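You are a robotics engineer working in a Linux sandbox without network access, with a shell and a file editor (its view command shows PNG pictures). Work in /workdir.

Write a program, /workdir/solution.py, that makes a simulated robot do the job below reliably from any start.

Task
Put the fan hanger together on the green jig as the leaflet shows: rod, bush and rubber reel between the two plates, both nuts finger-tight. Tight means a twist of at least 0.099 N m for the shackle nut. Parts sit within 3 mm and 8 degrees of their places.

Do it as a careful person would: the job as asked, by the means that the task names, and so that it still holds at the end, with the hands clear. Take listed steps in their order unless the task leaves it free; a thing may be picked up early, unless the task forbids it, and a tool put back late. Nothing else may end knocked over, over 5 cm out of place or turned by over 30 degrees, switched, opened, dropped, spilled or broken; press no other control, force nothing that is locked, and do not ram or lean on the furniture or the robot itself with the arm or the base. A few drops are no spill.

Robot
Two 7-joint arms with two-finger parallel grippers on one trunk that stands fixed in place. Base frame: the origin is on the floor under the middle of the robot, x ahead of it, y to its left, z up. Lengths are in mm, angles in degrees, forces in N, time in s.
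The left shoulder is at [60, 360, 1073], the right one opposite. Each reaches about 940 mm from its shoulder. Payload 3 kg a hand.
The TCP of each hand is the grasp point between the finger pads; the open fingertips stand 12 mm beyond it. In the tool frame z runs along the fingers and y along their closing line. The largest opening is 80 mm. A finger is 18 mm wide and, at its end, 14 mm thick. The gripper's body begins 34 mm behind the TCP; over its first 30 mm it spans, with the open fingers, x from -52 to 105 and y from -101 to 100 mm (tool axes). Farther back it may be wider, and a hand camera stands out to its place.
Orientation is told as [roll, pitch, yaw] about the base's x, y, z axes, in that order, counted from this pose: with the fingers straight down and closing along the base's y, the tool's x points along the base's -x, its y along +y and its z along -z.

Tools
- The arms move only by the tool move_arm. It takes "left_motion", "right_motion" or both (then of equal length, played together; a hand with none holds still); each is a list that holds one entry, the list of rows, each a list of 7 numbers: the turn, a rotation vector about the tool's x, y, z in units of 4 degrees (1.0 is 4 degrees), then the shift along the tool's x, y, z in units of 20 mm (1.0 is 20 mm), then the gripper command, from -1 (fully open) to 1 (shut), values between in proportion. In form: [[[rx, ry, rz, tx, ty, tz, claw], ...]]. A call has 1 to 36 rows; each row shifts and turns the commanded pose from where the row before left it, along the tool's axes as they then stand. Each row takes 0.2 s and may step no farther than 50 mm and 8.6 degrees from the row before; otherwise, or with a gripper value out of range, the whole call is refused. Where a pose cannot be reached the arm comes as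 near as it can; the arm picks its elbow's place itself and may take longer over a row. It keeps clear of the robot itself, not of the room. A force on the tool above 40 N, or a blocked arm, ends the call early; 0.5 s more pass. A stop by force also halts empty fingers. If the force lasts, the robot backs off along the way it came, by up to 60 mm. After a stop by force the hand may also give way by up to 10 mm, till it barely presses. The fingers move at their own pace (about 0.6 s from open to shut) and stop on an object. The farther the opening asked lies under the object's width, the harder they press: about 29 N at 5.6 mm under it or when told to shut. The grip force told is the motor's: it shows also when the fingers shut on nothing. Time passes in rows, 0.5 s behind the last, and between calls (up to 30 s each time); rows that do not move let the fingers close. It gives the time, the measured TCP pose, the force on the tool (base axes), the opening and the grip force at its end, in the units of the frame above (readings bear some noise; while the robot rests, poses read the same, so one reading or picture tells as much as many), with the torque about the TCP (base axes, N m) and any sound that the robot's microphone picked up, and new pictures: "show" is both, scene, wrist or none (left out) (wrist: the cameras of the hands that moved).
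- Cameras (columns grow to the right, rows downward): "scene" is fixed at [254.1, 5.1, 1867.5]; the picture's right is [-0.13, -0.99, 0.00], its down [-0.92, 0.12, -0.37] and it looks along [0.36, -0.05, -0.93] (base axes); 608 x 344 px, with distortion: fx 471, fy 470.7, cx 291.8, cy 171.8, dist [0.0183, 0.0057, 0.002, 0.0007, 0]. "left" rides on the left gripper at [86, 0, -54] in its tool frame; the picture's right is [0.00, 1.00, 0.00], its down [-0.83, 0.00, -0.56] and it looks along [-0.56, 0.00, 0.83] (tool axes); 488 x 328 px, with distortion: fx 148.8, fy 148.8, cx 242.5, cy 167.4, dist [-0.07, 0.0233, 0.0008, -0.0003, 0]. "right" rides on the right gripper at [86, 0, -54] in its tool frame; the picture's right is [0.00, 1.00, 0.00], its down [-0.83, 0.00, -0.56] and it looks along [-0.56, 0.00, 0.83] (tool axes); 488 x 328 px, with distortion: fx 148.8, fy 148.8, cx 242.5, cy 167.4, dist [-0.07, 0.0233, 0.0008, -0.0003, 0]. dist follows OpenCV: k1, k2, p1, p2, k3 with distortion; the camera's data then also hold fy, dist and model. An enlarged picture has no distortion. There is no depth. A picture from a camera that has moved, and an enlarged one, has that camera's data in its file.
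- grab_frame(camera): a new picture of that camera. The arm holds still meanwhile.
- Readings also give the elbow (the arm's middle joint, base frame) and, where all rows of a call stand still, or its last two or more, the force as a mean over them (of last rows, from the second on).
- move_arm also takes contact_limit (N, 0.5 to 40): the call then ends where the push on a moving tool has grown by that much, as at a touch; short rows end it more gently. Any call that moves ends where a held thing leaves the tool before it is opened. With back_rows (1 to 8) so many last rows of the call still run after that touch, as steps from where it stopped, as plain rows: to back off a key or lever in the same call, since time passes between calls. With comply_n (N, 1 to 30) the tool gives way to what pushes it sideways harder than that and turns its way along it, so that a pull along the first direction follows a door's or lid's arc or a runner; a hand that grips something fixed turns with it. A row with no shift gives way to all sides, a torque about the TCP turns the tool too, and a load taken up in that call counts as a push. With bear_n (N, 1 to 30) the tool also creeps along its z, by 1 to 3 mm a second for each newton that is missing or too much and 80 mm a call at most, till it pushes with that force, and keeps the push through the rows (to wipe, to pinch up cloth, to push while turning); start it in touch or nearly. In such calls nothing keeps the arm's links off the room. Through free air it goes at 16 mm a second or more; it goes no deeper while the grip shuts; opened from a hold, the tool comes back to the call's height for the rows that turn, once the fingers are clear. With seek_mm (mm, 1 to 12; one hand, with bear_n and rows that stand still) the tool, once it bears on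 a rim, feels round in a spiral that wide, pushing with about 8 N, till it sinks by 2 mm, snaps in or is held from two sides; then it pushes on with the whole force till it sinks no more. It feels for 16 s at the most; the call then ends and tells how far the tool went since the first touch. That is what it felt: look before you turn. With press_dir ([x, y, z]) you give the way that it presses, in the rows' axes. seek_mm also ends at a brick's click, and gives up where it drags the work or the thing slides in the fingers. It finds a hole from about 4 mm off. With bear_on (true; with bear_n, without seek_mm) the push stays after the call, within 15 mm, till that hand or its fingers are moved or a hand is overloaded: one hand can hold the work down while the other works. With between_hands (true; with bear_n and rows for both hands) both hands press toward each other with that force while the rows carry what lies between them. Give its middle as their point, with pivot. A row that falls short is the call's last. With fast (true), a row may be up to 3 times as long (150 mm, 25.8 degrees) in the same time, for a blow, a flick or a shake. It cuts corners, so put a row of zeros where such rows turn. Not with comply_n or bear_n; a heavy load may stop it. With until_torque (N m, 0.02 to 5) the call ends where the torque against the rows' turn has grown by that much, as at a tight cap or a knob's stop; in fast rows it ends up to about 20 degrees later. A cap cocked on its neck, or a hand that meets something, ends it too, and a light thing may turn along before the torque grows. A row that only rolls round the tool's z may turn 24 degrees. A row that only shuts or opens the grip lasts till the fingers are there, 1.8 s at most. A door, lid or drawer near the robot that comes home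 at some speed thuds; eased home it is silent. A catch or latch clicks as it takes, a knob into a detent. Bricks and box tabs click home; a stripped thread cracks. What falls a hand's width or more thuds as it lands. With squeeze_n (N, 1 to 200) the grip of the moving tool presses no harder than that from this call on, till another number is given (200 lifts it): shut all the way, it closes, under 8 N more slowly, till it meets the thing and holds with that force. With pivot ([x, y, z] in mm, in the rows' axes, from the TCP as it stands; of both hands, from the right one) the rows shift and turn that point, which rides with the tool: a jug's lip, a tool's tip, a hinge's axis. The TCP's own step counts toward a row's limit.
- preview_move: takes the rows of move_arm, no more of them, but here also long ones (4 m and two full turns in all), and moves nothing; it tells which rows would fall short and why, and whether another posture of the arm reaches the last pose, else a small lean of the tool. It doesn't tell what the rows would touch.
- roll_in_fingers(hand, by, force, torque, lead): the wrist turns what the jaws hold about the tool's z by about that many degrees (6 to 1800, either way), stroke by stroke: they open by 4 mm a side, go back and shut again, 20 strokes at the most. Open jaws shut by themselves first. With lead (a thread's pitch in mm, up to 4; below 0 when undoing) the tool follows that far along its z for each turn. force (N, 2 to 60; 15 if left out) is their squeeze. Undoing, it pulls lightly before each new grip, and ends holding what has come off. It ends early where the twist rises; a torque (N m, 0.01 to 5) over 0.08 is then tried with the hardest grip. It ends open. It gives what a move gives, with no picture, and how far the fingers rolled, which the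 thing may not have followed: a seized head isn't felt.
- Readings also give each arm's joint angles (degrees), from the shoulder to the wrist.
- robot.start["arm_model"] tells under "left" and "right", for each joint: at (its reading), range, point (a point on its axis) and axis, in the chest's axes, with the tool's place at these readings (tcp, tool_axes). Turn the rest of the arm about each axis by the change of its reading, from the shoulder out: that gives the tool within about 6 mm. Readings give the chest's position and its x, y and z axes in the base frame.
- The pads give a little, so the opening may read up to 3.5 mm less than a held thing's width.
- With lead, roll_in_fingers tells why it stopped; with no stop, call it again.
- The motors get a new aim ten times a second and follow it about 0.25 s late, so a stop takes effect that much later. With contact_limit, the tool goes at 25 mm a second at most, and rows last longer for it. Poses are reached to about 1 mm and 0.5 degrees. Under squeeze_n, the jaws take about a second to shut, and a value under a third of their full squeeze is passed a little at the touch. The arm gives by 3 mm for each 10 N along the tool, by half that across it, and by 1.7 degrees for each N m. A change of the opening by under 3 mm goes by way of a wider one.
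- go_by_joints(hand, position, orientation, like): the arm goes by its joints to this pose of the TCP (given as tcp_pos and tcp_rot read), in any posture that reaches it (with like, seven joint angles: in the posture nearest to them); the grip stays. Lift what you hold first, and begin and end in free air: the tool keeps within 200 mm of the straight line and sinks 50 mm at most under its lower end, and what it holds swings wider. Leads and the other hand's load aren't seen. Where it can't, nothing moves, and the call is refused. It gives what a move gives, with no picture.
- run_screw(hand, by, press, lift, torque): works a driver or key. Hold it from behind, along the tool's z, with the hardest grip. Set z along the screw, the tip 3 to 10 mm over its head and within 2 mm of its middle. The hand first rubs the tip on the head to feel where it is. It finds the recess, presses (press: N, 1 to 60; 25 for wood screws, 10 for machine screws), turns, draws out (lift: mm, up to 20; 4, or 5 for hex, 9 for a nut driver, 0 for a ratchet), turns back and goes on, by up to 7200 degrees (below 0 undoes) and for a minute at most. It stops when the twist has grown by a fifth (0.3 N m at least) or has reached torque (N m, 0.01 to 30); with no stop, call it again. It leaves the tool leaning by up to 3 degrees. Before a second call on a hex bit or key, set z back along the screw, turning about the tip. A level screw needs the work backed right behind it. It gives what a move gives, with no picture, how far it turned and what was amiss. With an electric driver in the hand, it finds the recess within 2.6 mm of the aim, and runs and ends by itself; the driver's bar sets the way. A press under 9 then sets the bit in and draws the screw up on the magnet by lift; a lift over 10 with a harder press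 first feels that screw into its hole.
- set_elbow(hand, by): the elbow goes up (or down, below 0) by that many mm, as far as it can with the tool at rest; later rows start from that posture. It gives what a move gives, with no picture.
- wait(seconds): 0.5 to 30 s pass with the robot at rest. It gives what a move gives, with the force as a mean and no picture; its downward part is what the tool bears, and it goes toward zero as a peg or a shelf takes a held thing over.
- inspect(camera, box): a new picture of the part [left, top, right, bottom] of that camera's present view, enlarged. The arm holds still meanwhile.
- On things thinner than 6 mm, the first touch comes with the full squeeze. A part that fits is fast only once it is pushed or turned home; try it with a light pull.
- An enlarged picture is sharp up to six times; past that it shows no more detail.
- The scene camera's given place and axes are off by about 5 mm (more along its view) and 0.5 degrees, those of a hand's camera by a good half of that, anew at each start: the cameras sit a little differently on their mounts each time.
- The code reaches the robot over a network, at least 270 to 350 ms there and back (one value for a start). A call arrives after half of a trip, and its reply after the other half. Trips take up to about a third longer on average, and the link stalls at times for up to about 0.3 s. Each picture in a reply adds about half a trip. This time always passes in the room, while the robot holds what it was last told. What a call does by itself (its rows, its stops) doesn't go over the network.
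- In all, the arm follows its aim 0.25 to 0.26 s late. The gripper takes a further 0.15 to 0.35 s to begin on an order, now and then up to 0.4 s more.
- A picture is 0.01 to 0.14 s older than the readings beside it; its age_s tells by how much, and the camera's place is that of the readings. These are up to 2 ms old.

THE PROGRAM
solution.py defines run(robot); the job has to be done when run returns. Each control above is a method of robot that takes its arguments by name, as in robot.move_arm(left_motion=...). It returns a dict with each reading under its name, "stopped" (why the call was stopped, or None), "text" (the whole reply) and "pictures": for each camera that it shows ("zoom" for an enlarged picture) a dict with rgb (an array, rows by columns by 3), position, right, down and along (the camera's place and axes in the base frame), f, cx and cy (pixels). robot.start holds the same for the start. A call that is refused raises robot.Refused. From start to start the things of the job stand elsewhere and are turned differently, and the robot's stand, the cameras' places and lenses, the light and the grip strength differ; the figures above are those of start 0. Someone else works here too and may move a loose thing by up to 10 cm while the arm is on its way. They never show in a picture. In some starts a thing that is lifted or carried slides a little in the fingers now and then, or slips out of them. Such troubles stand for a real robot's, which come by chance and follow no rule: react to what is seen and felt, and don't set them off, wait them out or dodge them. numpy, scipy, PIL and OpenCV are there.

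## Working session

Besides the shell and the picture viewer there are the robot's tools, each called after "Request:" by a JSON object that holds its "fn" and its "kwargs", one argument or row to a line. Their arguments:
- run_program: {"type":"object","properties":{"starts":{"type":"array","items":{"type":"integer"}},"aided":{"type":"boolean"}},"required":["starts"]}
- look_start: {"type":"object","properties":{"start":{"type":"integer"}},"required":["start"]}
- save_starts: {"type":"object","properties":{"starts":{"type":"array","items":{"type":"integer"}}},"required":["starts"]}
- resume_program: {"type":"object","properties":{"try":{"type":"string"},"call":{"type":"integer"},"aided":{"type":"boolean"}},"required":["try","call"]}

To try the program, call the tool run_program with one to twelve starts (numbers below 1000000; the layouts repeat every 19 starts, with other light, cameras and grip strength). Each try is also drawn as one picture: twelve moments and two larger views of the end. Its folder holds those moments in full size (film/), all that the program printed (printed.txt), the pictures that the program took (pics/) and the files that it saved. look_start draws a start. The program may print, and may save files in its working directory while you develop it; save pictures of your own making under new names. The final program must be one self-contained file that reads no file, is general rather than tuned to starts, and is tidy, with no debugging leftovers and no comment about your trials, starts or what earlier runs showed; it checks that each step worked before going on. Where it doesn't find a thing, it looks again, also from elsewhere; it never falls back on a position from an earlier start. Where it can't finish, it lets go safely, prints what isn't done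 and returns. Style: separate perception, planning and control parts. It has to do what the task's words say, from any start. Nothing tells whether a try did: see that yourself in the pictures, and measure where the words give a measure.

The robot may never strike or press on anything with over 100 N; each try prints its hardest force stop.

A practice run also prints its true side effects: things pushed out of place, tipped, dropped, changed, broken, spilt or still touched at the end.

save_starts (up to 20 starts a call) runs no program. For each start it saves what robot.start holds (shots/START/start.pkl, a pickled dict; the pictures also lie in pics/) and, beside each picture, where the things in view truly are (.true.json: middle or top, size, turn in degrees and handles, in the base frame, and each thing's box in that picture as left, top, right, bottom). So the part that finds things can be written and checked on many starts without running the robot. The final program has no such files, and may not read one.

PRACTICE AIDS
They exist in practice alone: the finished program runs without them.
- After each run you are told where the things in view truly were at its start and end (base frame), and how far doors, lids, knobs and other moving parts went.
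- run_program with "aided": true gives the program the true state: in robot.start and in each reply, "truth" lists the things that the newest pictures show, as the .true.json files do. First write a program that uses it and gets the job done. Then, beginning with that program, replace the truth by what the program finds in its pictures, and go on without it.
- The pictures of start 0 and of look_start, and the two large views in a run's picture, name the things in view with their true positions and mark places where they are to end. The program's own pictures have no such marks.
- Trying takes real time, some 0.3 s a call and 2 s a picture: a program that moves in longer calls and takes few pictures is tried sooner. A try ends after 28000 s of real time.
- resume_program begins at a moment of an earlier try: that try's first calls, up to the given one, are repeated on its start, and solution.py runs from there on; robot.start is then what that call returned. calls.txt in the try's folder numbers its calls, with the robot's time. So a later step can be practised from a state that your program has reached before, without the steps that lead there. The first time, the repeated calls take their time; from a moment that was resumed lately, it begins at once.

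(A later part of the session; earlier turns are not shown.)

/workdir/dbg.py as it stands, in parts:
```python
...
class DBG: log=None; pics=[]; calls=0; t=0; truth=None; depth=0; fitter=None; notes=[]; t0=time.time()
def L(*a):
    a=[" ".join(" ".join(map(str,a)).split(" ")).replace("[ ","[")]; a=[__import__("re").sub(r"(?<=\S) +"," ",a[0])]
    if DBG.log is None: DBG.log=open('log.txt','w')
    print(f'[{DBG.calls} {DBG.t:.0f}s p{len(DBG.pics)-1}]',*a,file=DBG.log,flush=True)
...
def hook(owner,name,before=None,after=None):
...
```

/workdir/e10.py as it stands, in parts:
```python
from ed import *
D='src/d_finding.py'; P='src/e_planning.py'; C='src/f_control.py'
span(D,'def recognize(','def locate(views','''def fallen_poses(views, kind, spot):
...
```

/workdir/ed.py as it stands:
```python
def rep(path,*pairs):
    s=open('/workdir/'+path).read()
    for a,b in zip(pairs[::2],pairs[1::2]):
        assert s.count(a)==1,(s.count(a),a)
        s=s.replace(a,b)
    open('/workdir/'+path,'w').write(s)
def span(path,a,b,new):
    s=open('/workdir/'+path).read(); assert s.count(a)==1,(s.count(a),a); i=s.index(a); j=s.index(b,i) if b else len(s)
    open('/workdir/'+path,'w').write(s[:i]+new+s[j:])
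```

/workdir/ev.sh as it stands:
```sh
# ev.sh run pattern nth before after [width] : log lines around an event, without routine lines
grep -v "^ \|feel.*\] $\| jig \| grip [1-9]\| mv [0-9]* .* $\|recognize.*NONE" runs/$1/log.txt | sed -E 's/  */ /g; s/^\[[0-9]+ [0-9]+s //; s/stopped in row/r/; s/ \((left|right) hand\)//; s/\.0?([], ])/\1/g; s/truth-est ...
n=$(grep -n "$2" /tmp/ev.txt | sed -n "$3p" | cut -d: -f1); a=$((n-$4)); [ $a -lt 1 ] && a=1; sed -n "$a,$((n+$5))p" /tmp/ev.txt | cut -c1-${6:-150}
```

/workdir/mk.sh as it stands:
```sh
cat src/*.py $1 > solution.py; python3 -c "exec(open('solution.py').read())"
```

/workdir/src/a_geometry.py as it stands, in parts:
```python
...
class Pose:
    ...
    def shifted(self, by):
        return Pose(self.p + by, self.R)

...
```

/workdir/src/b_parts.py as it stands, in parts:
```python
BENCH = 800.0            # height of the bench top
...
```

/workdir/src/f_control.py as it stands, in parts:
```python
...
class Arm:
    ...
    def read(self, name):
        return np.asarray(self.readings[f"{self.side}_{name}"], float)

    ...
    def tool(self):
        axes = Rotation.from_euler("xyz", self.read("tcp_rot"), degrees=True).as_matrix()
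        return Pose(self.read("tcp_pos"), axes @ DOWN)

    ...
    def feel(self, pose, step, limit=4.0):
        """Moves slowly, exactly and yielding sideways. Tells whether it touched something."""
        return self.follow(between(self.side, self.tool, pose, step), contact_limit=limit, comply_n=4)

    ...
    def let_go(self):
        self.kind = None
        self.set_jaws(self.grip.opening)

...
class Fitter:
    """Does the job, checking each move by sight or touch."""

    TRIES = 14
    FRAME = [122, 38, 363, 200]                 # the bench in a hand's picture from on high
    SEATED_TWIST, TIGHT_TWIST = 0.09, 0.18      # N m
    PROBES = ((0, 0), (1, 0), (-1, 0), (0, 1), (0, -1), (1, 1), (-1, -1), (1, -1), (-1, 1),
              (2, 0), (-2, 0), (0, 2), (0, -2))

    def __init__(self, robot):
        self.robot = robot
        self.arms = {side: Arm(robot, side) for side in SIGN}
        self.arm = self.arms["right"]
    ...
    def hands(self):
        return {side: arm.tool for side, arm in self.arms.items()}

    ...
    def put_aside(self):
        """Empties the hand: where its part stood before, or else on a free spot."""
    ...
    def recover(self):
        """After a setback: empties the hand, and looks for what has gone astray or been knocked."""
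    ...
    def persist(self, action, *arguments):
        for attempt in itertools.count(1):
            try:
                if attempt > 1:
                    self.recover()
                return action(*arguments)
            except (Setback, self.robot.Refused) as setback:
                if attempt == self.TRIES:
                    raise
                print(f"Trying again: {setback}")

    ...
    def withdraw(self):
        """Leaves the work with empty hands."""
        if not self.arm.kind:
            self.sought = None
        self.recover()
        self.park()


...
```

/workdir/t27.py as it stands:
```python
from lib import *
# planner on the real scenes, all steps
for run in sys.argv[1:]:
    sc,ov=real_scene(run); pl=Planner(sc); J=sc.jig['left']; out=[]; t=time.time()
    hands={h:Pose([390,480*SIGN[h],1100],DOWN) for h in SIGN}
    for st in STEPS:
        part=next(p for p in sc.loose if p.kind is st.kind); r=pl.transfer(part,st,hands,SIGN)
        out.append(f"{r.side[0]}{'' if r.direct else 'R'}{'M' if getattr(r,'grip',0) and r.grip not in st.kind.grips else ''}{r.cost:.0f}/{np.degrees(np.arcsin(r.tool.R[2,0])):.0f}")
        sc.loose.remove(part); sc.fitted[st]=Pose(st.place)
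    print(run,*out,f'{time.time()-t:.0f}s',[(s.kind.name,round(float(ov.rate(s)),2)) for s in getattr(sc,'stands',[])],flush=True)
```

```bash
cd /workdir; python3 - <<'E'
from ed import *
rep('src/f_control.py','''    TRIES = 14
''','''    TRIES, LATE_TRIES, LATE = 14, 4, 3000       # for each action; fewer after so many seconds
''','''                if attempt == self.TRIES:
''','''                late = self.arm.readings["time_s"] - self.robot.start["time_s"] > self.LATE
                if attempt >= (self.LATE_TRIES if late else self.TRIES):
''','''        """Leaves the work with empty hands."""
        if not self.arm.kind:
            self.sought = None
        self.recover()
''','''        """Leaves the work with empty hands. What cannot be put aside is lowered where the hand is."""
        arm = self.arm
        try:
            if arm.kind:
                self.put_aside()
        finally:
            self.sought = None
            if arm.kind:
                arm.feel(arm.tool.shifted((BENCH - arm.tool.p[2]) * Z), 3, 3.0)
                arm.let_go()
        self.recover()
''')
E
cat >> dbg.py <<'E'
hook(Arm,'untwist',before=lambda s,p:L('UNTWIST',s.side,s.read('joint angles'),s.kind and s.kind.name),after=lambda r,s,p:(L('  untwisted',s.read('joint angles'),s.tool.p,s.readings['stopped']),DBG.notes.append('untwist')))
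E
sh mk.sh dbg.py; cat drop.py cfg.py
```

```text
# ---------------- practice only: lets parts fall on the way
class DROP: done=set(); rng=None; armed=False
_hover=Fitter.hover; _follow=Arm.follow
def hover(s,t):
    st=s.scene.next_step
    DROP.rng=DROP.rng or np.random.default_rng(int(abs(s.robot.start['pictures']['scene']['position'][0])*100)+SEED)
    DROP.armed=st.name not in DROP.done and DROP.rng.random()<CHANCE.get(st.kind.name,0); DROP.done.add(st.name)
    return _hover(s,t)
def follow(s,poses,**k):
    if not DROP.armed: return _follow(s,poses,**k)
    DROP.armed=False; n=min(int(DROP.rng.uniform(0,1.25)*len(poses)),len(poses)); L('DROP',s.kind.name,n,len(poses))
    poses=poses+[poses[-1]]*4
    if n>26: _follow(s,poses[:n-8]); poses=poses[n-8:]; n=8
    ch=[s.tool,*poses[:n+4]]
    rows=[[*turn_vector(d.R)/4,*d.p/20,1. if i<n else 1-(min(s.grip.width+5,80))/40] for i,d in enumerate(a.inverse()@b for a,b in itertools.pairwise(ch))]
    s.readings=s.robot.move_arm(**{s.side+'_motion':[np.array(rows).tolist()]})
    s.play([Pose()]); raise RuntimeError('no drop')
Fitter.hover=hover; Arm.follow=follow
SEED=1; CHANCE=dict(bolt=.2,plate=.55,bush=.5,reel=.3,rod=.15,nut=.5)
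```

Request:
{"fn": "run_program", "kwargs": {
  "starts": [140,139,150,151],
  "aided": true
}}

```text
start 140: the program ran to its end; ended at 819 s after 407 calls; force stops 0; side effects: none; picture: runs/024_start140/film.png
truly, at the start (base frame, mm): white down rod middle [543.0, -162.0, 826.0], turned -85.0 degrees; shackle bolt middle [623.0, 52.0, 805.0], turned 79.0 degrees; shackle plate middle [712.0, 236.0, 817.0], turned -73.0 degrees; shackle bolt middle [600.0, 285.0, 822.0], turned -4.0 degrees; shackle plate middle [669.0, 223.0, 817.0], turned -73.0 degrees; brass reel bush middle [628.0, -217.0, 810.0], turned -73.0 degrees; rubber hanger reel middle [752.0, -240.0, 810.0], turned 142.0 degrees; shackle nut middle [595.0, 97.0, 804.0], turned -65.0 degrees; shackle nut middle [546.0, 34.0, 804.0], turned -130.0 degrees; wooden rod rest middle [543.0, -162.0, 812.0], turned -85.0 degrees; wooden parts board middle [710.0, 236.0, 808.0], turned -73.0 degrees; wound stator middle [898.0, 358.0, 879.0], turned 100.0 degrees; burnt stator middle [895.0, -215.0, 919.0], turned 90.0 degrees; grey motor cover middle [898.0, 358.0, 818.0], turned 90.0 degrees; scorched rotor ring middle [895.0, -215.0, 865.0], turned 110.0 degrees; beige motor cover middle [903.0, 175.0, 817.0], turned 90.0 degrees
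truly, at the end (base frame, mm): white down rod middle [690.0, -104.0, 826.0], turned -90.0 degrees; shackle bolt middle [690.0, 50.0, 830.0], turned 143.0 degrees; shackle plate middle [691.0, 24.0, 814.0], turned -90.0 degrees; shackle bolt middle [690.0, -2.0, 830.0], turned -38.0 degrees; shackle plate middle [690.0, 24.0, 838.0], turned -91.0 degrees; brass reel bush middle [690.0, 50.0, 826.0], turned 14.0 degrees; rubber hanger reel middle [691.0, 49.0, 826.0], turned -106.0 degrees; shackle nut middle [690.0, -2.0, 844.0], turned -168.0 degrees; shackle nut middle [690.0, 50.0, 844.0], turned -139.0 degrees; hanger leaflet middle [758.0, -565.0, 933.0], turned -104.0 degrees
Trying again: the rod is not in the fingers
The hanger is together and both nuts are tight.

start 139: the program ran to its end; ended at 809 s after 402 calls; force stops 0; side effects: none; picture: runs/024_start139/film.png
truly, at the start (base frame, mm): white down rod middle [616.0, -126.0, 826.0], turned -90.0 degrees; shackle bolt middle [580.0, 281.0, 822.0], turned -64.0 degrees; shackle plate middle [695.0, 170.0, 817.0], turned -100.0 degrees; shackle bolt middle [530.0, 235.0, 822.0], turned 35.0 degrees; shackle plate middle [650.0, 178.0, 817.0], turned -100.0 degrees; brass reel bush middle [537.0, -170.0, 810.0], turned 143.0 degrees; rubber hanger reel middle [745.0, -269.0, 810.0], turned 45.0 degrees; shackle nut middle [529.0, 77.0, 804.0], turned 81.0 degrees; shackle nut middle [591.0, 29.0, 804.0], turned -79.0 degrees; wooden rod rest middle [616.0, -126.0, 812.0], turned -90.0 degrees; wooden parts board middle [693.0, 170.0, 808.0], turned -100.0 degrees; wound stator middle [898.0, 358.0, 879.0], turned 100.0 degrees; hanger leaflet middle [758.0, -564.0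, 933.0], turned -104.0 degrees; burnt stator middle [895.0, -215.0, 919.0], turned 90.0 degrees; scorched rotor ring middle [895.0, -215.0, 865.0], turned 110.0 degrees; beige motor cover middle [903.0, 175.0, 817.0], turned 90.0 degrees
truly, at the end (base frame, mm): white down rod middle [690.0, -104.0, 826.0], turned -90.0 degrees; shackle bolt middle [690.0, -2.0, 830.0], turned -98.0 degrees; shackle plate middle [689.0, 24.0, 838.0], turned -90.0 degrees; shackle bolt middle [690.0, 50.0, 830.0], turned -37.0 degrees; shackle plate middle [690.0, 25.0, 815.0], turned -89.0 degrees; brass reel bush middle [689.0, 50.0, 826.0], turned 161.0 degrees; rubber hanger reel middle [689.0, 50.0, 826.0], turned 11.0 degrees; shackle nut middle [689.0, 50.0, 844.0], turned 37.0 degrees; shackle nut middle [689.0, -2.0, 844.0], turned 147.0 degrees; hanger leaflet middle [758.0, -564.0, 933.0], turned -104.0 degrees
truly, parts that move: slate fan motor shaft turns from 0 (shut) to 360 (open) degrees: 0 at the start, 0 to 0 on the way, 0 at the end
Trying again: the bolt is not in the fingers
The hanger is together and both nuts are tight.
['untwist']

start 150: the program ran to its end; ended at 760 s after 377 calls; force stops 0; side effects: none; picture: runs/024_start150/film.png
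truly, at the start (base frame, mm): white down rod middle [561.0, -79.0, 826.0], turned -75.0 degrees; shackle bolt middle [703.0, 87.0, 822.0], turned -70.0 degrees; shackle plate middle [614.0, 274.0, 817.0], turned -115.0 degrees; shackle bolt middle [476.0, 94.0, 822.0], turned -136.0 degrees; shackle plate middle [573.0, 294.0, 817.0], turned -115.0 degrees; brass reel bush middle [485.0, -212.0, 810.0], turned -73.0 degrees; rubber hanger reel middle [655.0, -212.0, 810.0], turned -48.0 degrees; shackle nut middle [543.0, 168.0, 804.0], turned -4.0 degrees; shackle nut middle [514.0, 110.0, 804.0], turned 24.0 degrees; wooden rod rest middle [561.0, -79.0, 812.0], turned -75.0 degrees; wooden parts board middle [613.0, 275.0, 808.0], turned -115.0 degrees; burnt stator middle [845.0, -165.0, 919.0], turned 90.0 degrees; scorched rotor ring middle [845.0, -165.0, 865.0], turned 110.0 degrees; spent capacitor middle [805.0, -20.0, 827.0], turned -130.0 degrees; scorched rotor ring middle [845.0, -165.0, 839.0], turned 100.0 degrees; wound stator middle [848.0, 408.0, 879.0], turned 100.0 degrees
truly, at the end (base frame, mm): white down rod middle [640.0, -54.0, 826.0], turned -90.0 degrees; shackle bolt middle [640.0, 48.0, 830.0], turned -98.0 degrees; shackle plate middle [640.0, 74.0, 838.0], turned -91.0 degrees; shackle bolt middle [640.0, 100.0, 830.0], turned -157.0 degrees; shackle plate middle [641.0, 74.0, 814.0], turned -90.0 degrees; brass reel bush middle [640.0, 100.0, 826.0], turned -8.0 degrees; rubber hanger reel middle [640.0, 100.0, 826.0], turned 69.0 degrees; shackle nut middle [640.0, 48.0, 844.0], turned -167.0 degrees; shackle nut middle [640.0, 100.0, 844.0], turned -36.0 degrees; hanger leaflet middle [708.0, -515.0, 933.0], turned -104.0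 degrees; wooden parts board middle [613.0, 275.0, 808.0], turned -115.0 degrees
The hanger is together and both nuts are tight.

start 151: the program ran to its end; ended at 735 s after 376 calls; force stops 0; side effects: none; picture: runs/024_start151/film.png
truly, at the start (base frame, mm): white down rod middle [513.0, 38.0, 826.0], turned -82.0 degrees; shackle bolt middle [550.0, 238.0, 822.0], turned -120.0 degrees; shackle plate middle [595.0, 339.0, 817.0], turned -101.0 degrees; shackle bolt middle [474.0, 316.0, 822.0], turned -101.0 degrees; shackle plate middle [550.0, 347.0, 817.0], turned -101.0 degrees; brass reel bush middle [487.0, -141.0, 810.0], turned -159.0 degrees; rubber hanger reel middle [684.0, -131.0, 810.0], turned -100.0 degrees; shackle nut middle [581.0, 178.0, 804.0], turned 124.0 degrees; shackle nut middle [508.0, 186.0, 804.0], turned -77.0 degrees; burnt stator middle [845.0, -65.0, 919.0], turned 90.0 degrees; scorched rotor ring middle [845.0, -65.0, 865.0], turned 110.0 degrees; scorched rotor ring middle [845.0, -65.0, 839.0], turned 100.0 degrees; wooden parts board middle [593.0, 339.0, 808.0], turned -101.0 degrees; scorched rotor ring middle [845.0, -65.0, 813.0], turned 90.0 degrees; spent capacitor middle [805.0, 80.0, 827.0], turned -130.0 degrees; wooden rod rest middle [513.0, 38.0, 812.0], turned -82.0 degrees
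truly, at the end (base frame, mm): white down rod middle [640.0, 46.0, 827.0], turned -90.0 degrees; shackle bolt middle [640.0, 148.0, 830.0], turned -158.0 degrees; shackle plate middle [640.0, 174.0, 838.0], turned -89.0 degrees; shackle bolt middle [640.0, 200.0, 830.0], turned -157.0 degrees; shackle plate middle [640.0, 174.0, 815.0], turned -89.0 degrees; brass reel bush middle [639.0, 200.0, 826.0], turned -140.0 degrees; rubber hanger reel middle [639.0, 201.0, 826.0], turned 90.0 degrees; shackle nut middle [639.0, 148.0, 844.0], turned 50.0 degrees; shackle nut middle [639.0, 200.0, 844.0], turned -95.0 degrees; hanger leaflet middle [708.0, -415.0, 933.0], turned -104.0 degrees; wooden parts board middle [593.0, 339.0, 808.0], turned -101.0 degrees
The hanger is together and both nuts are tight.
```

```bash
cd /workdir; sh ev.sh 024_start139 UNTWIST 1 6 6; grep -c UNTWIST runs/024*/log.txt; grep -n "SHORT\|SETBACK" runs/024*/log.txt | cut -c1-250; grep -n go_by runs/024_start139/calls.txt | cut -c1-300
```

```text
p63] feel [689.1 52.4 832.3] yaw -240 lean 38 err [0.3 -0.1 4.9] F [0.4 -0.6 1.6] TOUCH
p64] held reel d [-0.35 -0.2 0.52] [-1.62 -2.08 -0 ] [0.7] d [-0.4 1.1 -0.6] yaw 10 tilt 0
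p64] let go, mouth [690.51 50.3 816.14]
p65] fitted reel [-51.51 0.02 16.56][-0.1 0.2 30 ] d [0.53 0.37 0.86] [0.79] d [-0.4 0.6 -1.1] yaw 10 tilt 0
p65] STEP rod
p65] plan 0.1s rod left direct cost 8 [615.8 -103.9 828.7] yaw -90 lean 0 
p65] UNTWIST left [-120.6 -39.9 112.1 77.2 36.8 86 -5.6] None
p65] untwisted [11.4 22.8 2.9 78.6 -0.8 78.6 14.1] [719.7 199.3 1129.9] None
p66] locate rod [615.32 -125.7 825.7 ][0 0 -89.5] moved [-0.6 0.25 -0 ] [0.98] d [0.7 -0.3 0.3] yaw -90 tilt 0
p66] plan 0.1s rod left direct cost 1 [615.1 -103.7 828.7] yaw -90 lean 0 
p67] locate rod [615.38 -125.42 825.41][0 0 -89.5] moved [0.06 0.27 -0.29] [0.98] d [0.6 -0.6 0.6] yaw -90 tilt 0
p67] grip 0 20.2 31.6 jump [0.1 0 0.2] F [0.1 -0.3 0.1]
p67] hover [690.6 -82.6 880.9] yaw -90 lean -0 o 20.2
runs/024_start139/log.txt:1
runs/024_start140/log.txt:0
runs/024_start150/log.txt:0
runs/024_start151/log.txt:0
runs/024_start139/log.txt:26:[55 144s p27] SETBACK the bolt is not in the fingers
runs/024_start140/log.txt:139:[169 394s p60] SETBACK the rod is not in the fingers
runs/024_start151/log.txt:2:[8 13s p3]   SHORT left [589.4 264.6 1055.7] yaw 0 lean 0 want [588.8 263.4 1060. ] yaw 0 lean 0 225.36880684328594 55.355146431692475 [ 4.6 -0.7 5.6 121.8 0.1 59. 10.1]
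runs/024_start151/log.txt:3:[11 16s p5]   SHORT left [541.1 189.6 1060.3] yaw 0 lean 0 want [538.8 193.4 1060. ] yaw 0 lean 0 253.29667869233856 64.18813561218172 [ 8.9 -5.7 10.3 126.8 1.2 58.8 18.6]
runs/024_start151/log.txt:18:[45 126s p25]   SHORT right [392.9 -481.1 1104.6] yaw 0 lean 0 want [390. -480. 1100.] yaw 0 lean 0 362.86482074152207 -25.01689347810003 [-43.6 -38.9 20.5 147.6 13.1 70.1 -32. ]
runs/024_start151/log.txt:57:[84 193s p37]   SHORT left [534.3 272.1 876.1] yaw -101 lean 0 want [536.2 275.5 876. ] yaw -101 lean 0 319.2341087038271 -45.556284625031196 [-60.8 25.6 68.1 138.7 -40.6 38.1 -61.7]
runs/024_start151/log.txt:106:[131 300s p51]   SHORT left [584.7 77.9 878.3] yaw -118 lean -0 want [583.2 81.4 880.8] yaw -118 lean -0 210.0324522988642 -44.58634981113107 [-22.9 37.9 54.1 115.1 -41.3 48.4 -62.8]
runs/024_start151/log.txt:107:[132 302s p51]   SHORT left [639. 203.5 881. ] yaw -105 lean 0 want [639.6 199.8 880.8] yaw -105 lean -0 201.4970405795591 -44.58696072604522 [-33.4 36.5 51.5 114.3 -38.8 48.1 -64.6]
runs/024_start151/log.txt:128:[151 335s p57]   SHORT left [640.8 68. 883.7] yaw -90 lean 0 want [639.7 67.9 880.1] yaw -90 lean 0 153.6913633950387 -18.325878509112982 [-13.6 41.5 46.2 102.3 -37.4 52.7 -40.5]
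runs/024_start151/log.txt:144:[163 357s p62]   SHORT left [591.3 337. 877.1] yaw -101 lean 0 want [594.3 339.3 876. ] yaw -101 lean 0 268.20128411583266 -53.56778985372722 [-52. 25.8 53.6 129.3 -33.5 39.8 -75. ]
runs/024_start151/log.txt:171:[189 404s p69]   SHORT left [639.5 197.7 886.1] yaw -45 lean -0 want [638.8 200.6 880.9] yaw -45 lean -0 202.68866654771898 15.357246893024524 [-23.1 30.1 40.4 115.1 -27.5 44.2 -11.4]
167:167 386.3 s go_by_joints
```

```bash
cd /workdir; sh mk.sh; awk '{ if (length($0)>110) print FILENAME": "FNR": "length($0) }' src/*.py; awk '{ if (length($0)>100) n++ } END {print n}' solution.py; python3 - <<'E'
import ast,collections,re
s=open('solution.py').read(); t=ast.parse(s)
names=collections.Counter()
for n in ast.walk(t):
    if isinstance(n,ast.Name) and isinstance(n.ctx,ast.Load): names[n.id]+=1
    if isinstance(n,ast.Attribute) and isinstance(n.ctx,ast.Load): names[n.attr]+=1
for n in ast.walk(t):
    if isinstance(n,(ast.FunctionDef,ast.ClassDef)) and not names[n.name] and not n.name.startswith('__'): print('unused def',n.name)
    if isinstance(n,ast.Name) and isinstance(n.ctx,ast.Store) and not names[n.id] and n.id!='_': print('unused name',n.id,n.lineno)
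    if isinstance(n,ast.Attribute) and isinstance(n.ctx,ast.Store) and not names[n.attr]: print('unused attr',n.attr,n.lineno)
    if isinstance(n,(ast.Import,ast.ImportFrom)):
        for a in n.names:
            if not names[a.asname or a.name]: print('unused import',a.name)
    if isinstance(n,ast.FunctionDef):
        loads={m.id for m in ast.walk(n) if isinstance(m,ast.Name) and isinstance(m.ctx,ast.Load)}
        for a in n.args.args:
            if a.arg not in loads and a.arg not in('self','_'): print('unused arg',n.name,a.arg)
        for m in ast.walk(n):
            if isinstance(m,ast.Name) and isinstance(m.ctx,ast.Store) and m.id not in loads and m.id!='_': print('unused local',n.name,m.id)
E
grep -n -i "truth\|debug\|trial\|open(\|pickle\|start [0-9]" solution.py; sed -n 70,92p src/d_finding.py
```

```text
src/d_finding.py: 170: 112
src/d_finding.py: 172: 115
src/d_finding.py: 214: 115
src/e_planning.py: 235: 111
src/e_planning.py: 260: 114
src/f_control.py: 249: 116
65
    points = (cubes[counts >= 3] + 0.5) * cube
    return points[KDTree(points).query_ball_point(points, 22, return_length=True) >= 18]


class Overlay:
    """Several views laid over each other on level planes, where edges at that height add up."""

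    CELL = 1.25

    def __init__(self, views, middle, half_size):
        self.views, self.low = views, middle[:2] - half_size
        self.size = [int(2 * half / self.CELL) for half in half_size]
        self._fields = {}

    def edge_field(self, z):
        if z not in self._fields:
            from_cells = np.c_[np.eye(3, 2) * self.CELL, [*self.low, 1]]
            total, count = 0, 0.3
            for view in self.views:
                tone = warp(view.tone, view.from_plane(z) @ from_cells, self.size)
                seen = cv2.erode((tone[..., 0] > 0).astype(np.float32), np.ones((7, 7)))[..., None]
                total, count = total + seen * edge_directions(tone, 0.5, 0.03), count + seen
            self._fields[z] = total / count
```

```bash
cd /workdir; cp solution.py old/sol_before_wrap.py; awk '{ if (length($0)>100) print substr(FILENAME,5,1)":"FNR":"$0 }' src/*.py
```

```text
b:70:                  Solid(ring(6, top - 0.5), ring(5.5, top), True, (False, True))], bore(4.8, 0, top))
b:114:    return tuple(Grip(hold, width, min(2.2, 40 - width / 2), 15 + abs(slide) + swing / 4, swing, slide)
b:153:            rests=(resting(0), resting(4.5), resting(6.5, 94)), tilts=tilts(X, 0, 94, 80, 108, 65, 45, 25),
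b:163:             makeshifts=makeshifts(*(((x, 0, 2.5), 26, 0) for x in (-26, -9, 9, 26)), ((0, 0, 2.5), 78, 90)),
b:223:        """The part with either end as its top, where both are alike and that end is not the lower."""
b:227:        return sorted((part for part in (self, over) if part.tilt < 110), key=lambda part: part.tilt)
c:174:    seen = cv2.remap(view.edge_field(tolerance * view.scale(points.mean(0))), u / w, v / w, cv2.INTER_LINEAR)
d:9:    for over_red, over_blue in ((1.12, 1.12), (1.04, 1.12), (0.95, 1.12), (1.04, 1.0), (0.97, 1.02)):
d:10:        labels, _ = ndimage.label((green > over_red * red) & (green > over_blue * blue) & (green > 30),
d:118:        return [Pose([*(self.low + self.CELL * peak[::-1]), 0], turn(Z, best_yaw[tuple(peak)])) @ rest
d:147:        stands = [Part(stand, Pose([*part.pose.p[:2], BENCH], part.pose.R).spun(end + yaw) @ Pose(offset * Y))
d:165:    """Where a view shows sharp edges that an earlier one from its place did not; the likeliest first.
d:170:        return np.sqrt(sum(cv2.Sobel(tone, -1, *order, scale=1 / 8) ** 2 for order in ((1, 0), (0, 1))).mean(2))
d:172:    then = warp(before.tone, before.from_plane(BENCH + 5) @ np.linalg.inv(after.from_plane(BENCH + 5)), after.size)
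d:176:            cv2.fillConvexPoly(weights, cv2.convexHull(np.int32(after.project(pose(shape.corners)))), weight)
d:177:    fresh = np.clip(sharpness(after.tone) - 1.3 * cv2.dilate(sharpness(then), None) - FAINT_EDGE, 0, 0.1)
d:179:    fresh = size ** 2 * cv2.GaussianBlur(fresh * cv2.erode(weights, np.ones((9, 9)), borderValue=0), (0, 0),
d:197:            pose = fit(views, shape, pose, [9] * 6, reaches=np.geomspace(max(kind.radius / 12, 2.5), 0.6, 8))
d:208:        edge_on = kind is PLATE and all(abs(unit(view.camera.p - part.middle) @ part.pose.R[:, 2]) < 0.17
d:210:        return BENCH - 6 < part.foot < BENCH + 58 and shown > 0.5 * whole and not taken and not edge_on
d:214:        return sorted(parts, key=lambda part: -sum(evidence(view, *part.body, blockers) for view in views))[:count]
d:217:    nudges = [[0, 0, z, 0, 0, spin * (kind.period == 60)] for z in (-1.2, 0, 1.2) for spin in (-20, 0, 20)]
d:218:    polished = [fit(views, kind.shape, pose.nudged(nudge), [9] * 6, reaches=[0.9] * 5, blockers=blockers)
d:221:        if np.mean([match(view, *part.body, blockers=blockers) for view in views]) > kind.likeness - lenience:
d:315:            return taken + afloat + 0.12 * sum(other.kind is part.kind and other.upright == part.upright
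e:11:WRIST = np.vstack([ring(80, y, 16)[:, [0, 2, 1]] for y in np.linspace(-130, 58, 9)])     # the left one
e:18:    """Fingers down and turned by yaw; a lean lifts the camera, a bank one end of the closing line."""
e:31:    """The middle of the wrist, which stands off the tool's axis toward the shoulder, along its x."""
e:108:        return tuple(np.clip(np.rint(points[:, :2] - self.CORNER), 0, self.SIZE - 1).astype(np.int32).T)
e:161:        return [spot.spun(a) @ Pose(R=turn(X, roll)) for a in (0, 180) for roll in range(-88, 89, 4)]
e:195:        return Terrain(scene.clutter, bodies + (scene.bodies(side, without) if side in scene.jig else []))
e:213:        for seat, pose in itertools.product(self.seats(side, step), (part.pose, part.pose.spun(180))):
e:225:            costs.append(self.cost(side, lifted, points, terrain) + 0.8 * angle_between(target.R[:, 2], Z)
e:230:        """The cheapest way, under a limit, to bring a part to a target. hands maps sides to their tools."""
e:235:                     + 0.01 * (np.linalg.norm(tool.p - now.p) + np.linalg.norm(turn_vector(tool.R.T @ now.R))),
e:248:        """A bare place on the bench that both hands reach, not far off the part's way; or its cradle."""
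e:254:        seen = cv2.morphologyEx((terrain.heights > 0).astype(np.uint8), cv2.MORPH_CLOSE, np.ones((25, 25)))
e:257:        far = np.max([np.linalg.norm((spots - shoulder(side))[:, :2], axis=1) for side in SIGN], axis=0)
e:260:                + 30 * np.maximum(max(42, part.kind.radius + 10) - room[cells], 0) + 30 * np.maximum(far - 780, 0)
e:261:                + 3 * np.maximum(cv2.dilate(terrain.heights, np.ones((181, 181)))[cells] - BENCH - 45, 0))
e:265:        """How one of the takers brings a part to a spot, and stands it up there if it can; or None."""
e:270:        relay = self.best_transfer(part, kind.grips, takers, on_spot(True, lies and not part.parked), limit)
e:273:            relay = self.best_transfer(part, kind.makeshifts, takers, on_spot(not lies, lies), limit) or relay
e:277:        """How one of the takers brings a part to a step's place, or else to a free spot; or None."""
e:279:            return self.best_transfer(part, part.kind.grips, hands, lambda side, _: self.seats(side, step))
e:306:                (0, 50, 120, 200), (None, start.p, end.p, middle, middle - 100 * X, middle - 200 * X)):
f:53:        rows = [np.round([*turn_vector(step.R) / 4, *step.p / 20, claw], 6).tolist() for step in steps]
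f:75:        return np.linalg.norm(self.tool.p - pose.p) < 9 and angle_between(self.tool.R[:, 1], pose.R[:, 1]) < 4
f:82:        self.readings = self.robot.go_by_joints(hand=self.side, position=point, orientation=[0, 0, 0],
f:91:        return self.follow(between(self.side, self.tool, pose, step), contact_limit=limit, comply_n=4)
f:116:        half = size / 2 * np.clip(2 * extent * picture["f"] / max(local[2], 30) / size[1], 1 / 6, 0.9)
f:150:        """Goes to a pose. A twisted arm is set right high over the bench; with a load, only if it must."""
f:184:                return min(bars, key=lambda bar: sum(flat_distance(bar.p, other.p) for other in bars))
f:194:                    key=lambda x: x + 8 * max(flat_distance(jig(x * X), shoulder(arm.side)) - 795, 0))
f:202:                arm.correction, arm.calibrated, self.scene.jig[arm.side] = correction, True, measured
f:240:        """Looks for a stray part where the bench has changed since the first survey, and at places."""
f:249:            for spot in changed_spots(station.view, arm.enlarge(self.FRAME), kind, scene.laid_out, others) + places:
f:261:                part = recognize([view, arm.look(spot, extent)], kind, spot, others, blockers, lenience)
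f:267:        """The transfer of a part that has fallen on a step's place, or else of one that would do for it."""
f:372:            part.pose = lifted_to(Pose(target.p * [1, 1, 0], righted), BENCH, arm.kind.shape.corners)
f:501:        """Turns the tool clockwise about a nut, sinking. Tells whether the twist rose to the limit."""
f:504:        return any(self.arm.play([grip.inverse() @ along @ grip] * min(count - done, 36), until_torque=twist)
f:585:        """Leaves the work with empty hands. What cannot be put aside is lowered where the hand is."""
f:607:    undone += [f"{step.name} not tight" for step in STEPS if step.kind is NUT and step not in fitter.tight]
f:608:    print("Not done: " + ", ".join(undone) if undone else "The hanger is together and both nuts are tight.")
```

```bash
cd /workdir; cp -r src old/src_024; python3 t27.py $(cat R1.txt) > plan_before.txt 2>&1; python3 - <<'E'
import glob
F={f[4]:f for f in glob.glob('src/*.py')}
L={k:open(f).read().split('\n') for k,f in F.items()}
edits={}
def E(k,n,new,count=1): edits[(k,n)]=(new.strip('\n').split('\n'),count)
def show(k,a,b): print('\n'.join(f'{k}{i}: {L[k][i-1]}' for i in range(a,b+1)))
show('b',66,71);show('b',112,116);show('c',172,177);show('d',8,12);show('d',116,120);show('d',145,152);show('d',164,224);show('d',308,318)
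E
```

```text
b66: def bush_shape():
b67:     top = SPACER_HEIGHT
b68:     return Shape([Solid(ring(5.5, 0), ring(6, 0.5), True, (True, False)),
b69:                   cylinder(6, 0.5, top - 0.5, capped=(True, False)),
b70:                   Solid(ring(6, top - 0.5), ring(5.5, top), True, (False, True))], bore(4.8, 0, top))
b71: 
b112: def makeshifts(*grips):
b113:     """From (hold, width, swing): narrow grips that just get a part away from what hems it in."""
b114:     return tuple(Grip(hold, width, min(2.2, 40 - width / 2), 15 + abs(slide) + swing / 4, swing, slide)
b115:                  for hold, width, swing in grips for slide in (0, 6, -6))
b116: 
c172:     u, v, w = (np.float32(to_picture @ (points - view.camera.p).T)[:, None]
c173:                + np.float32(to_picture @ shifts.T)[..., None])
c174:     seen = cv2.remap(view.edge_field(tolerance * view.scale(points.mean(0))), u / w, v / w, cv2.INTER_LINEAR)
c175:     wanted = np.c_[nx * nx - ny * ny, 2 * nx * ny] * lengths[:, None] / lengths.sum()
c176:     return seen.reshape(len(shifts), -1) @ np.float32(wanted).ravel()
c177: 
d8:     red, green, blue = cv2.split(view.rgb)
d9:     for over_red, over_blue in ((1.12, 1.12), (1.04, 1.12), (0.95, 1.12), (1.04, 1.0), (0.97, 1.02)):
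d10:         labels, _ = ndimage.label((green > over_red * red) & (green > over_blue * blue) & (green > 30),
d11:                                   np.ones((3, 3)))
d12:         for label in np.flatnonzero(np.bincount(labels.ravel())[1:] > 150) + 1:
d116:             best = np.maximum(best, score)
d117:         peaks = np.argwhere((best == ndimage.maximum_filter(best, 9)) & (best > 0.2))
d118:         return [Pose([*(self.low + self.CELL * peak[::-1]), 0], turn(Z, best_yaw[tuple(peak)])) @ rest
d119:                 for peak in peaks[np.argsort(-best[tuple(peaks.T)])][:count]]
d120: 
d145:     def stand_under(self, parts, kind, stand, offsets):
d146:         """A list of the stand, if any, that the parts of a kind lie on, at one of some offsets."""
d147:         stands = [Part(stand, Pose([*part.pose.p[:2], BENCH], part.pose.R).spun(end + yaw) @ Pose(offset * Y))
d148:                   for part in parts if part.kind is kind
d149:                   for end, yaw, offset in itertools.product((0, 180), (0, -4, 4), offsets)]
d150:         ratings = [max(self.rate(candidate), self.rate(candidate)) for candidate in stands]
d151:         return [stands[np.argmax(ratings)]] if max(ratings, default=0) > SEEN else []
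d152: 
d164: def changed_spots(before, after, kind, former, known):
d165:     """Where a view shows sharp edges that an earlier one from its place did not; the likeliest first.
d166: 
d167:     New edges tell nothing where the known parts are, and little where parts have been taken away.
d168:     """
d169:     def sharpness(tone):
d170:         return np.sqrt(sum(cv2.Sobel(tone, -1, *order, scale=1 / 8) ** 2 for order in ((1, 0), (0, 1))).mean(2))
d171: 
d172:     then = warp(before.tone, before.from_plane(BENCH + 5) @ np.linalg.inv(after.from_plane(BENCH + 5)), after.size)
d173:     weights = cv2.erode(np.float32(then[..., 0] > 3), np.ones((9, 9)))
d174:     for parts, weight in ((former, 0.25), (known, 0)):
d175:         for shape, pose in (part.body for part in parts):
d176:             cv2.fillConvexPoly(weights, cv2.convexHull(np.int32(after.project(pose(shape.corners)))), weight)
d177:     fresh = np.clip(sharpness(after.tone) - 1.3 * cv2.dilate(sharpness(then), None) - FAINT_EDGE, 0, 0.1)
d178:     size = kind.radius * after.scale(after.at_height(after.centre, BENCH))
d179:     fresh = size ** 2 * cv2.GaussianBlur(fresh * cv2.erode(weights, np.ones((9, 9)), borderValue=0), (0, 0),
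d180:                                          size / 2, borderType=cv2.BORDER_CONSTANT)
d181:     peaks = np.argwhere((fresh == ndimage.maximum_filter(fresh, int(1.5 * size))) & (fresh > 0.6))
d182:     return list(after.at_height(peaks[np.argsort(-fresh[tuple(peaks.T)])][:3, ::-1], BENCH + 10))
d183: 
d184: 
d185: def fallen_poses(views, kind, spot):
d186:     """Poses near a spot, at all the tilts of a kind, in which its shape suits two views best."""
d187:     shape, pace = kind.shape, 1.2 + kind.radius / 60
d188:     around = grid(*np.eye(2, 3) * (18 + 0.6 * kind.radius), pace)
d189:     for tilt in kind.tilts:
d190:         yaws = kind.period if tilt[2, 2] > 0.999 else 360
d191:         poses = [Pose(views[0].at_height(views[0].project(spot), BENCH + z), turn(Z, yaw) @ tilt)
d192:                  @ Pose(-kind.middle)
d193:                  for z in (4, 22, 42) for yaw in np.arange(0, yaws, 150 * pace / kind.radius)]
d194:         for _, pose in search(views[0], shape, poses, around, 0.5 * pace)[:6]:
d195:             sight = unit(views[0].camera.p - pose(kind.middle))
d196:             _, pose = search(views[1], shape, [pose], grid(30 * sight, 0 * X, 1.0), 0.5 * pace)[0]
d197:             pose = fit(views, shape, pose, [9] * 6, reaches=np.geomspace(max(kind.radius / 12, 2.5), 0.6, 8))
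d198:             yield best_roll(views, pose) if kind is ROD else pose
d199: 
d200: 
d201: def recognize(views, kind, spot, others, blockers, lenience=0.0):
d202:     """A part near a spot, however it lies, that two views show and that is none of the others."""
d203:     def possible(part):
d204:         shown, whole = (sum(view.outline(*part.body, hiding)[3].sum() for view in views)
d205:                         for hiding in (blockers, ()))
d206:         taken = any(other.kind is kind and np.linalg.norm(other.middle - part.middle) < 6
d207:                     or kind.long and other.covers(part.middle, 0.1) for other in others)
d208:         edge_on = kind is PLATE and all(abs(unit(view.camera.p - part.middle) @ part.pose.R[:, 2]) < 0.17
d209:                                         for view in views)
d210:         return BENCH - 6 < part.foot < BENCH + 58 and shown > 0.5 * whole and not taken and not edge_on
d211: 
d212:     def likeliest(poses, count):
d213:         parts = filter(possible, (Part(kind, pose, askew=True) for pose in poses))
d214:         return sorted(parts, key=lambda part: -sum(evidence(view, *part.body, blockers) for view in views))[:count]
d215: 
d216:     rough = [part.pose for part in likeliest(fallen_poses(views, kind, spot), 4)]
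d217:     nudges = [[0, 0, z, 0, 0, spin * (kind.period == 60)] for z in (-1.2, 0, 1.2) for spin in (-20, 0, 20)]
d218:     polished = [fit(views, kind.shape, pose.nudged(nudge), [9] * 6, reaches=[0.9] * 5, blockers=blockers)
d219:                 for pose in rough for nudge in np.unique(nudges, axis=0)]
d220:     for part in likeliest(rough + polished, 1):
d221:         if np.mean([match(view, *part.body, blockers=blockers) for view in views]) > kind.likeness - lenience:
d222:             return part.ends_up()[0]
d223:     return None
d224: 
d308:     def add_parts(self, overlay, side):
d309:         """Looks for all parts whose place is not known; what is found is clutter no more."""
d310:         def doubt(part):
d311:             taken = any(other.covers(point, 4) for other in self.loose + self.assembly(side)
d312:                         for point in (part.middle, part.pose.p))
d313:             afloat = (part.foot > BENCH + 3 and not part.kind.long
d314:                       and not JIG.near(self.jig[side], part.pose.p, 6))
d315:             return taken + afloat + 0.12 * sum(other.kind is part.kind and other.upright == part.upright
d316:                                                and flat_distance(other.middle, part.middle) < 6
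d317:                                                for other in self.mistaken)
d318: 
```

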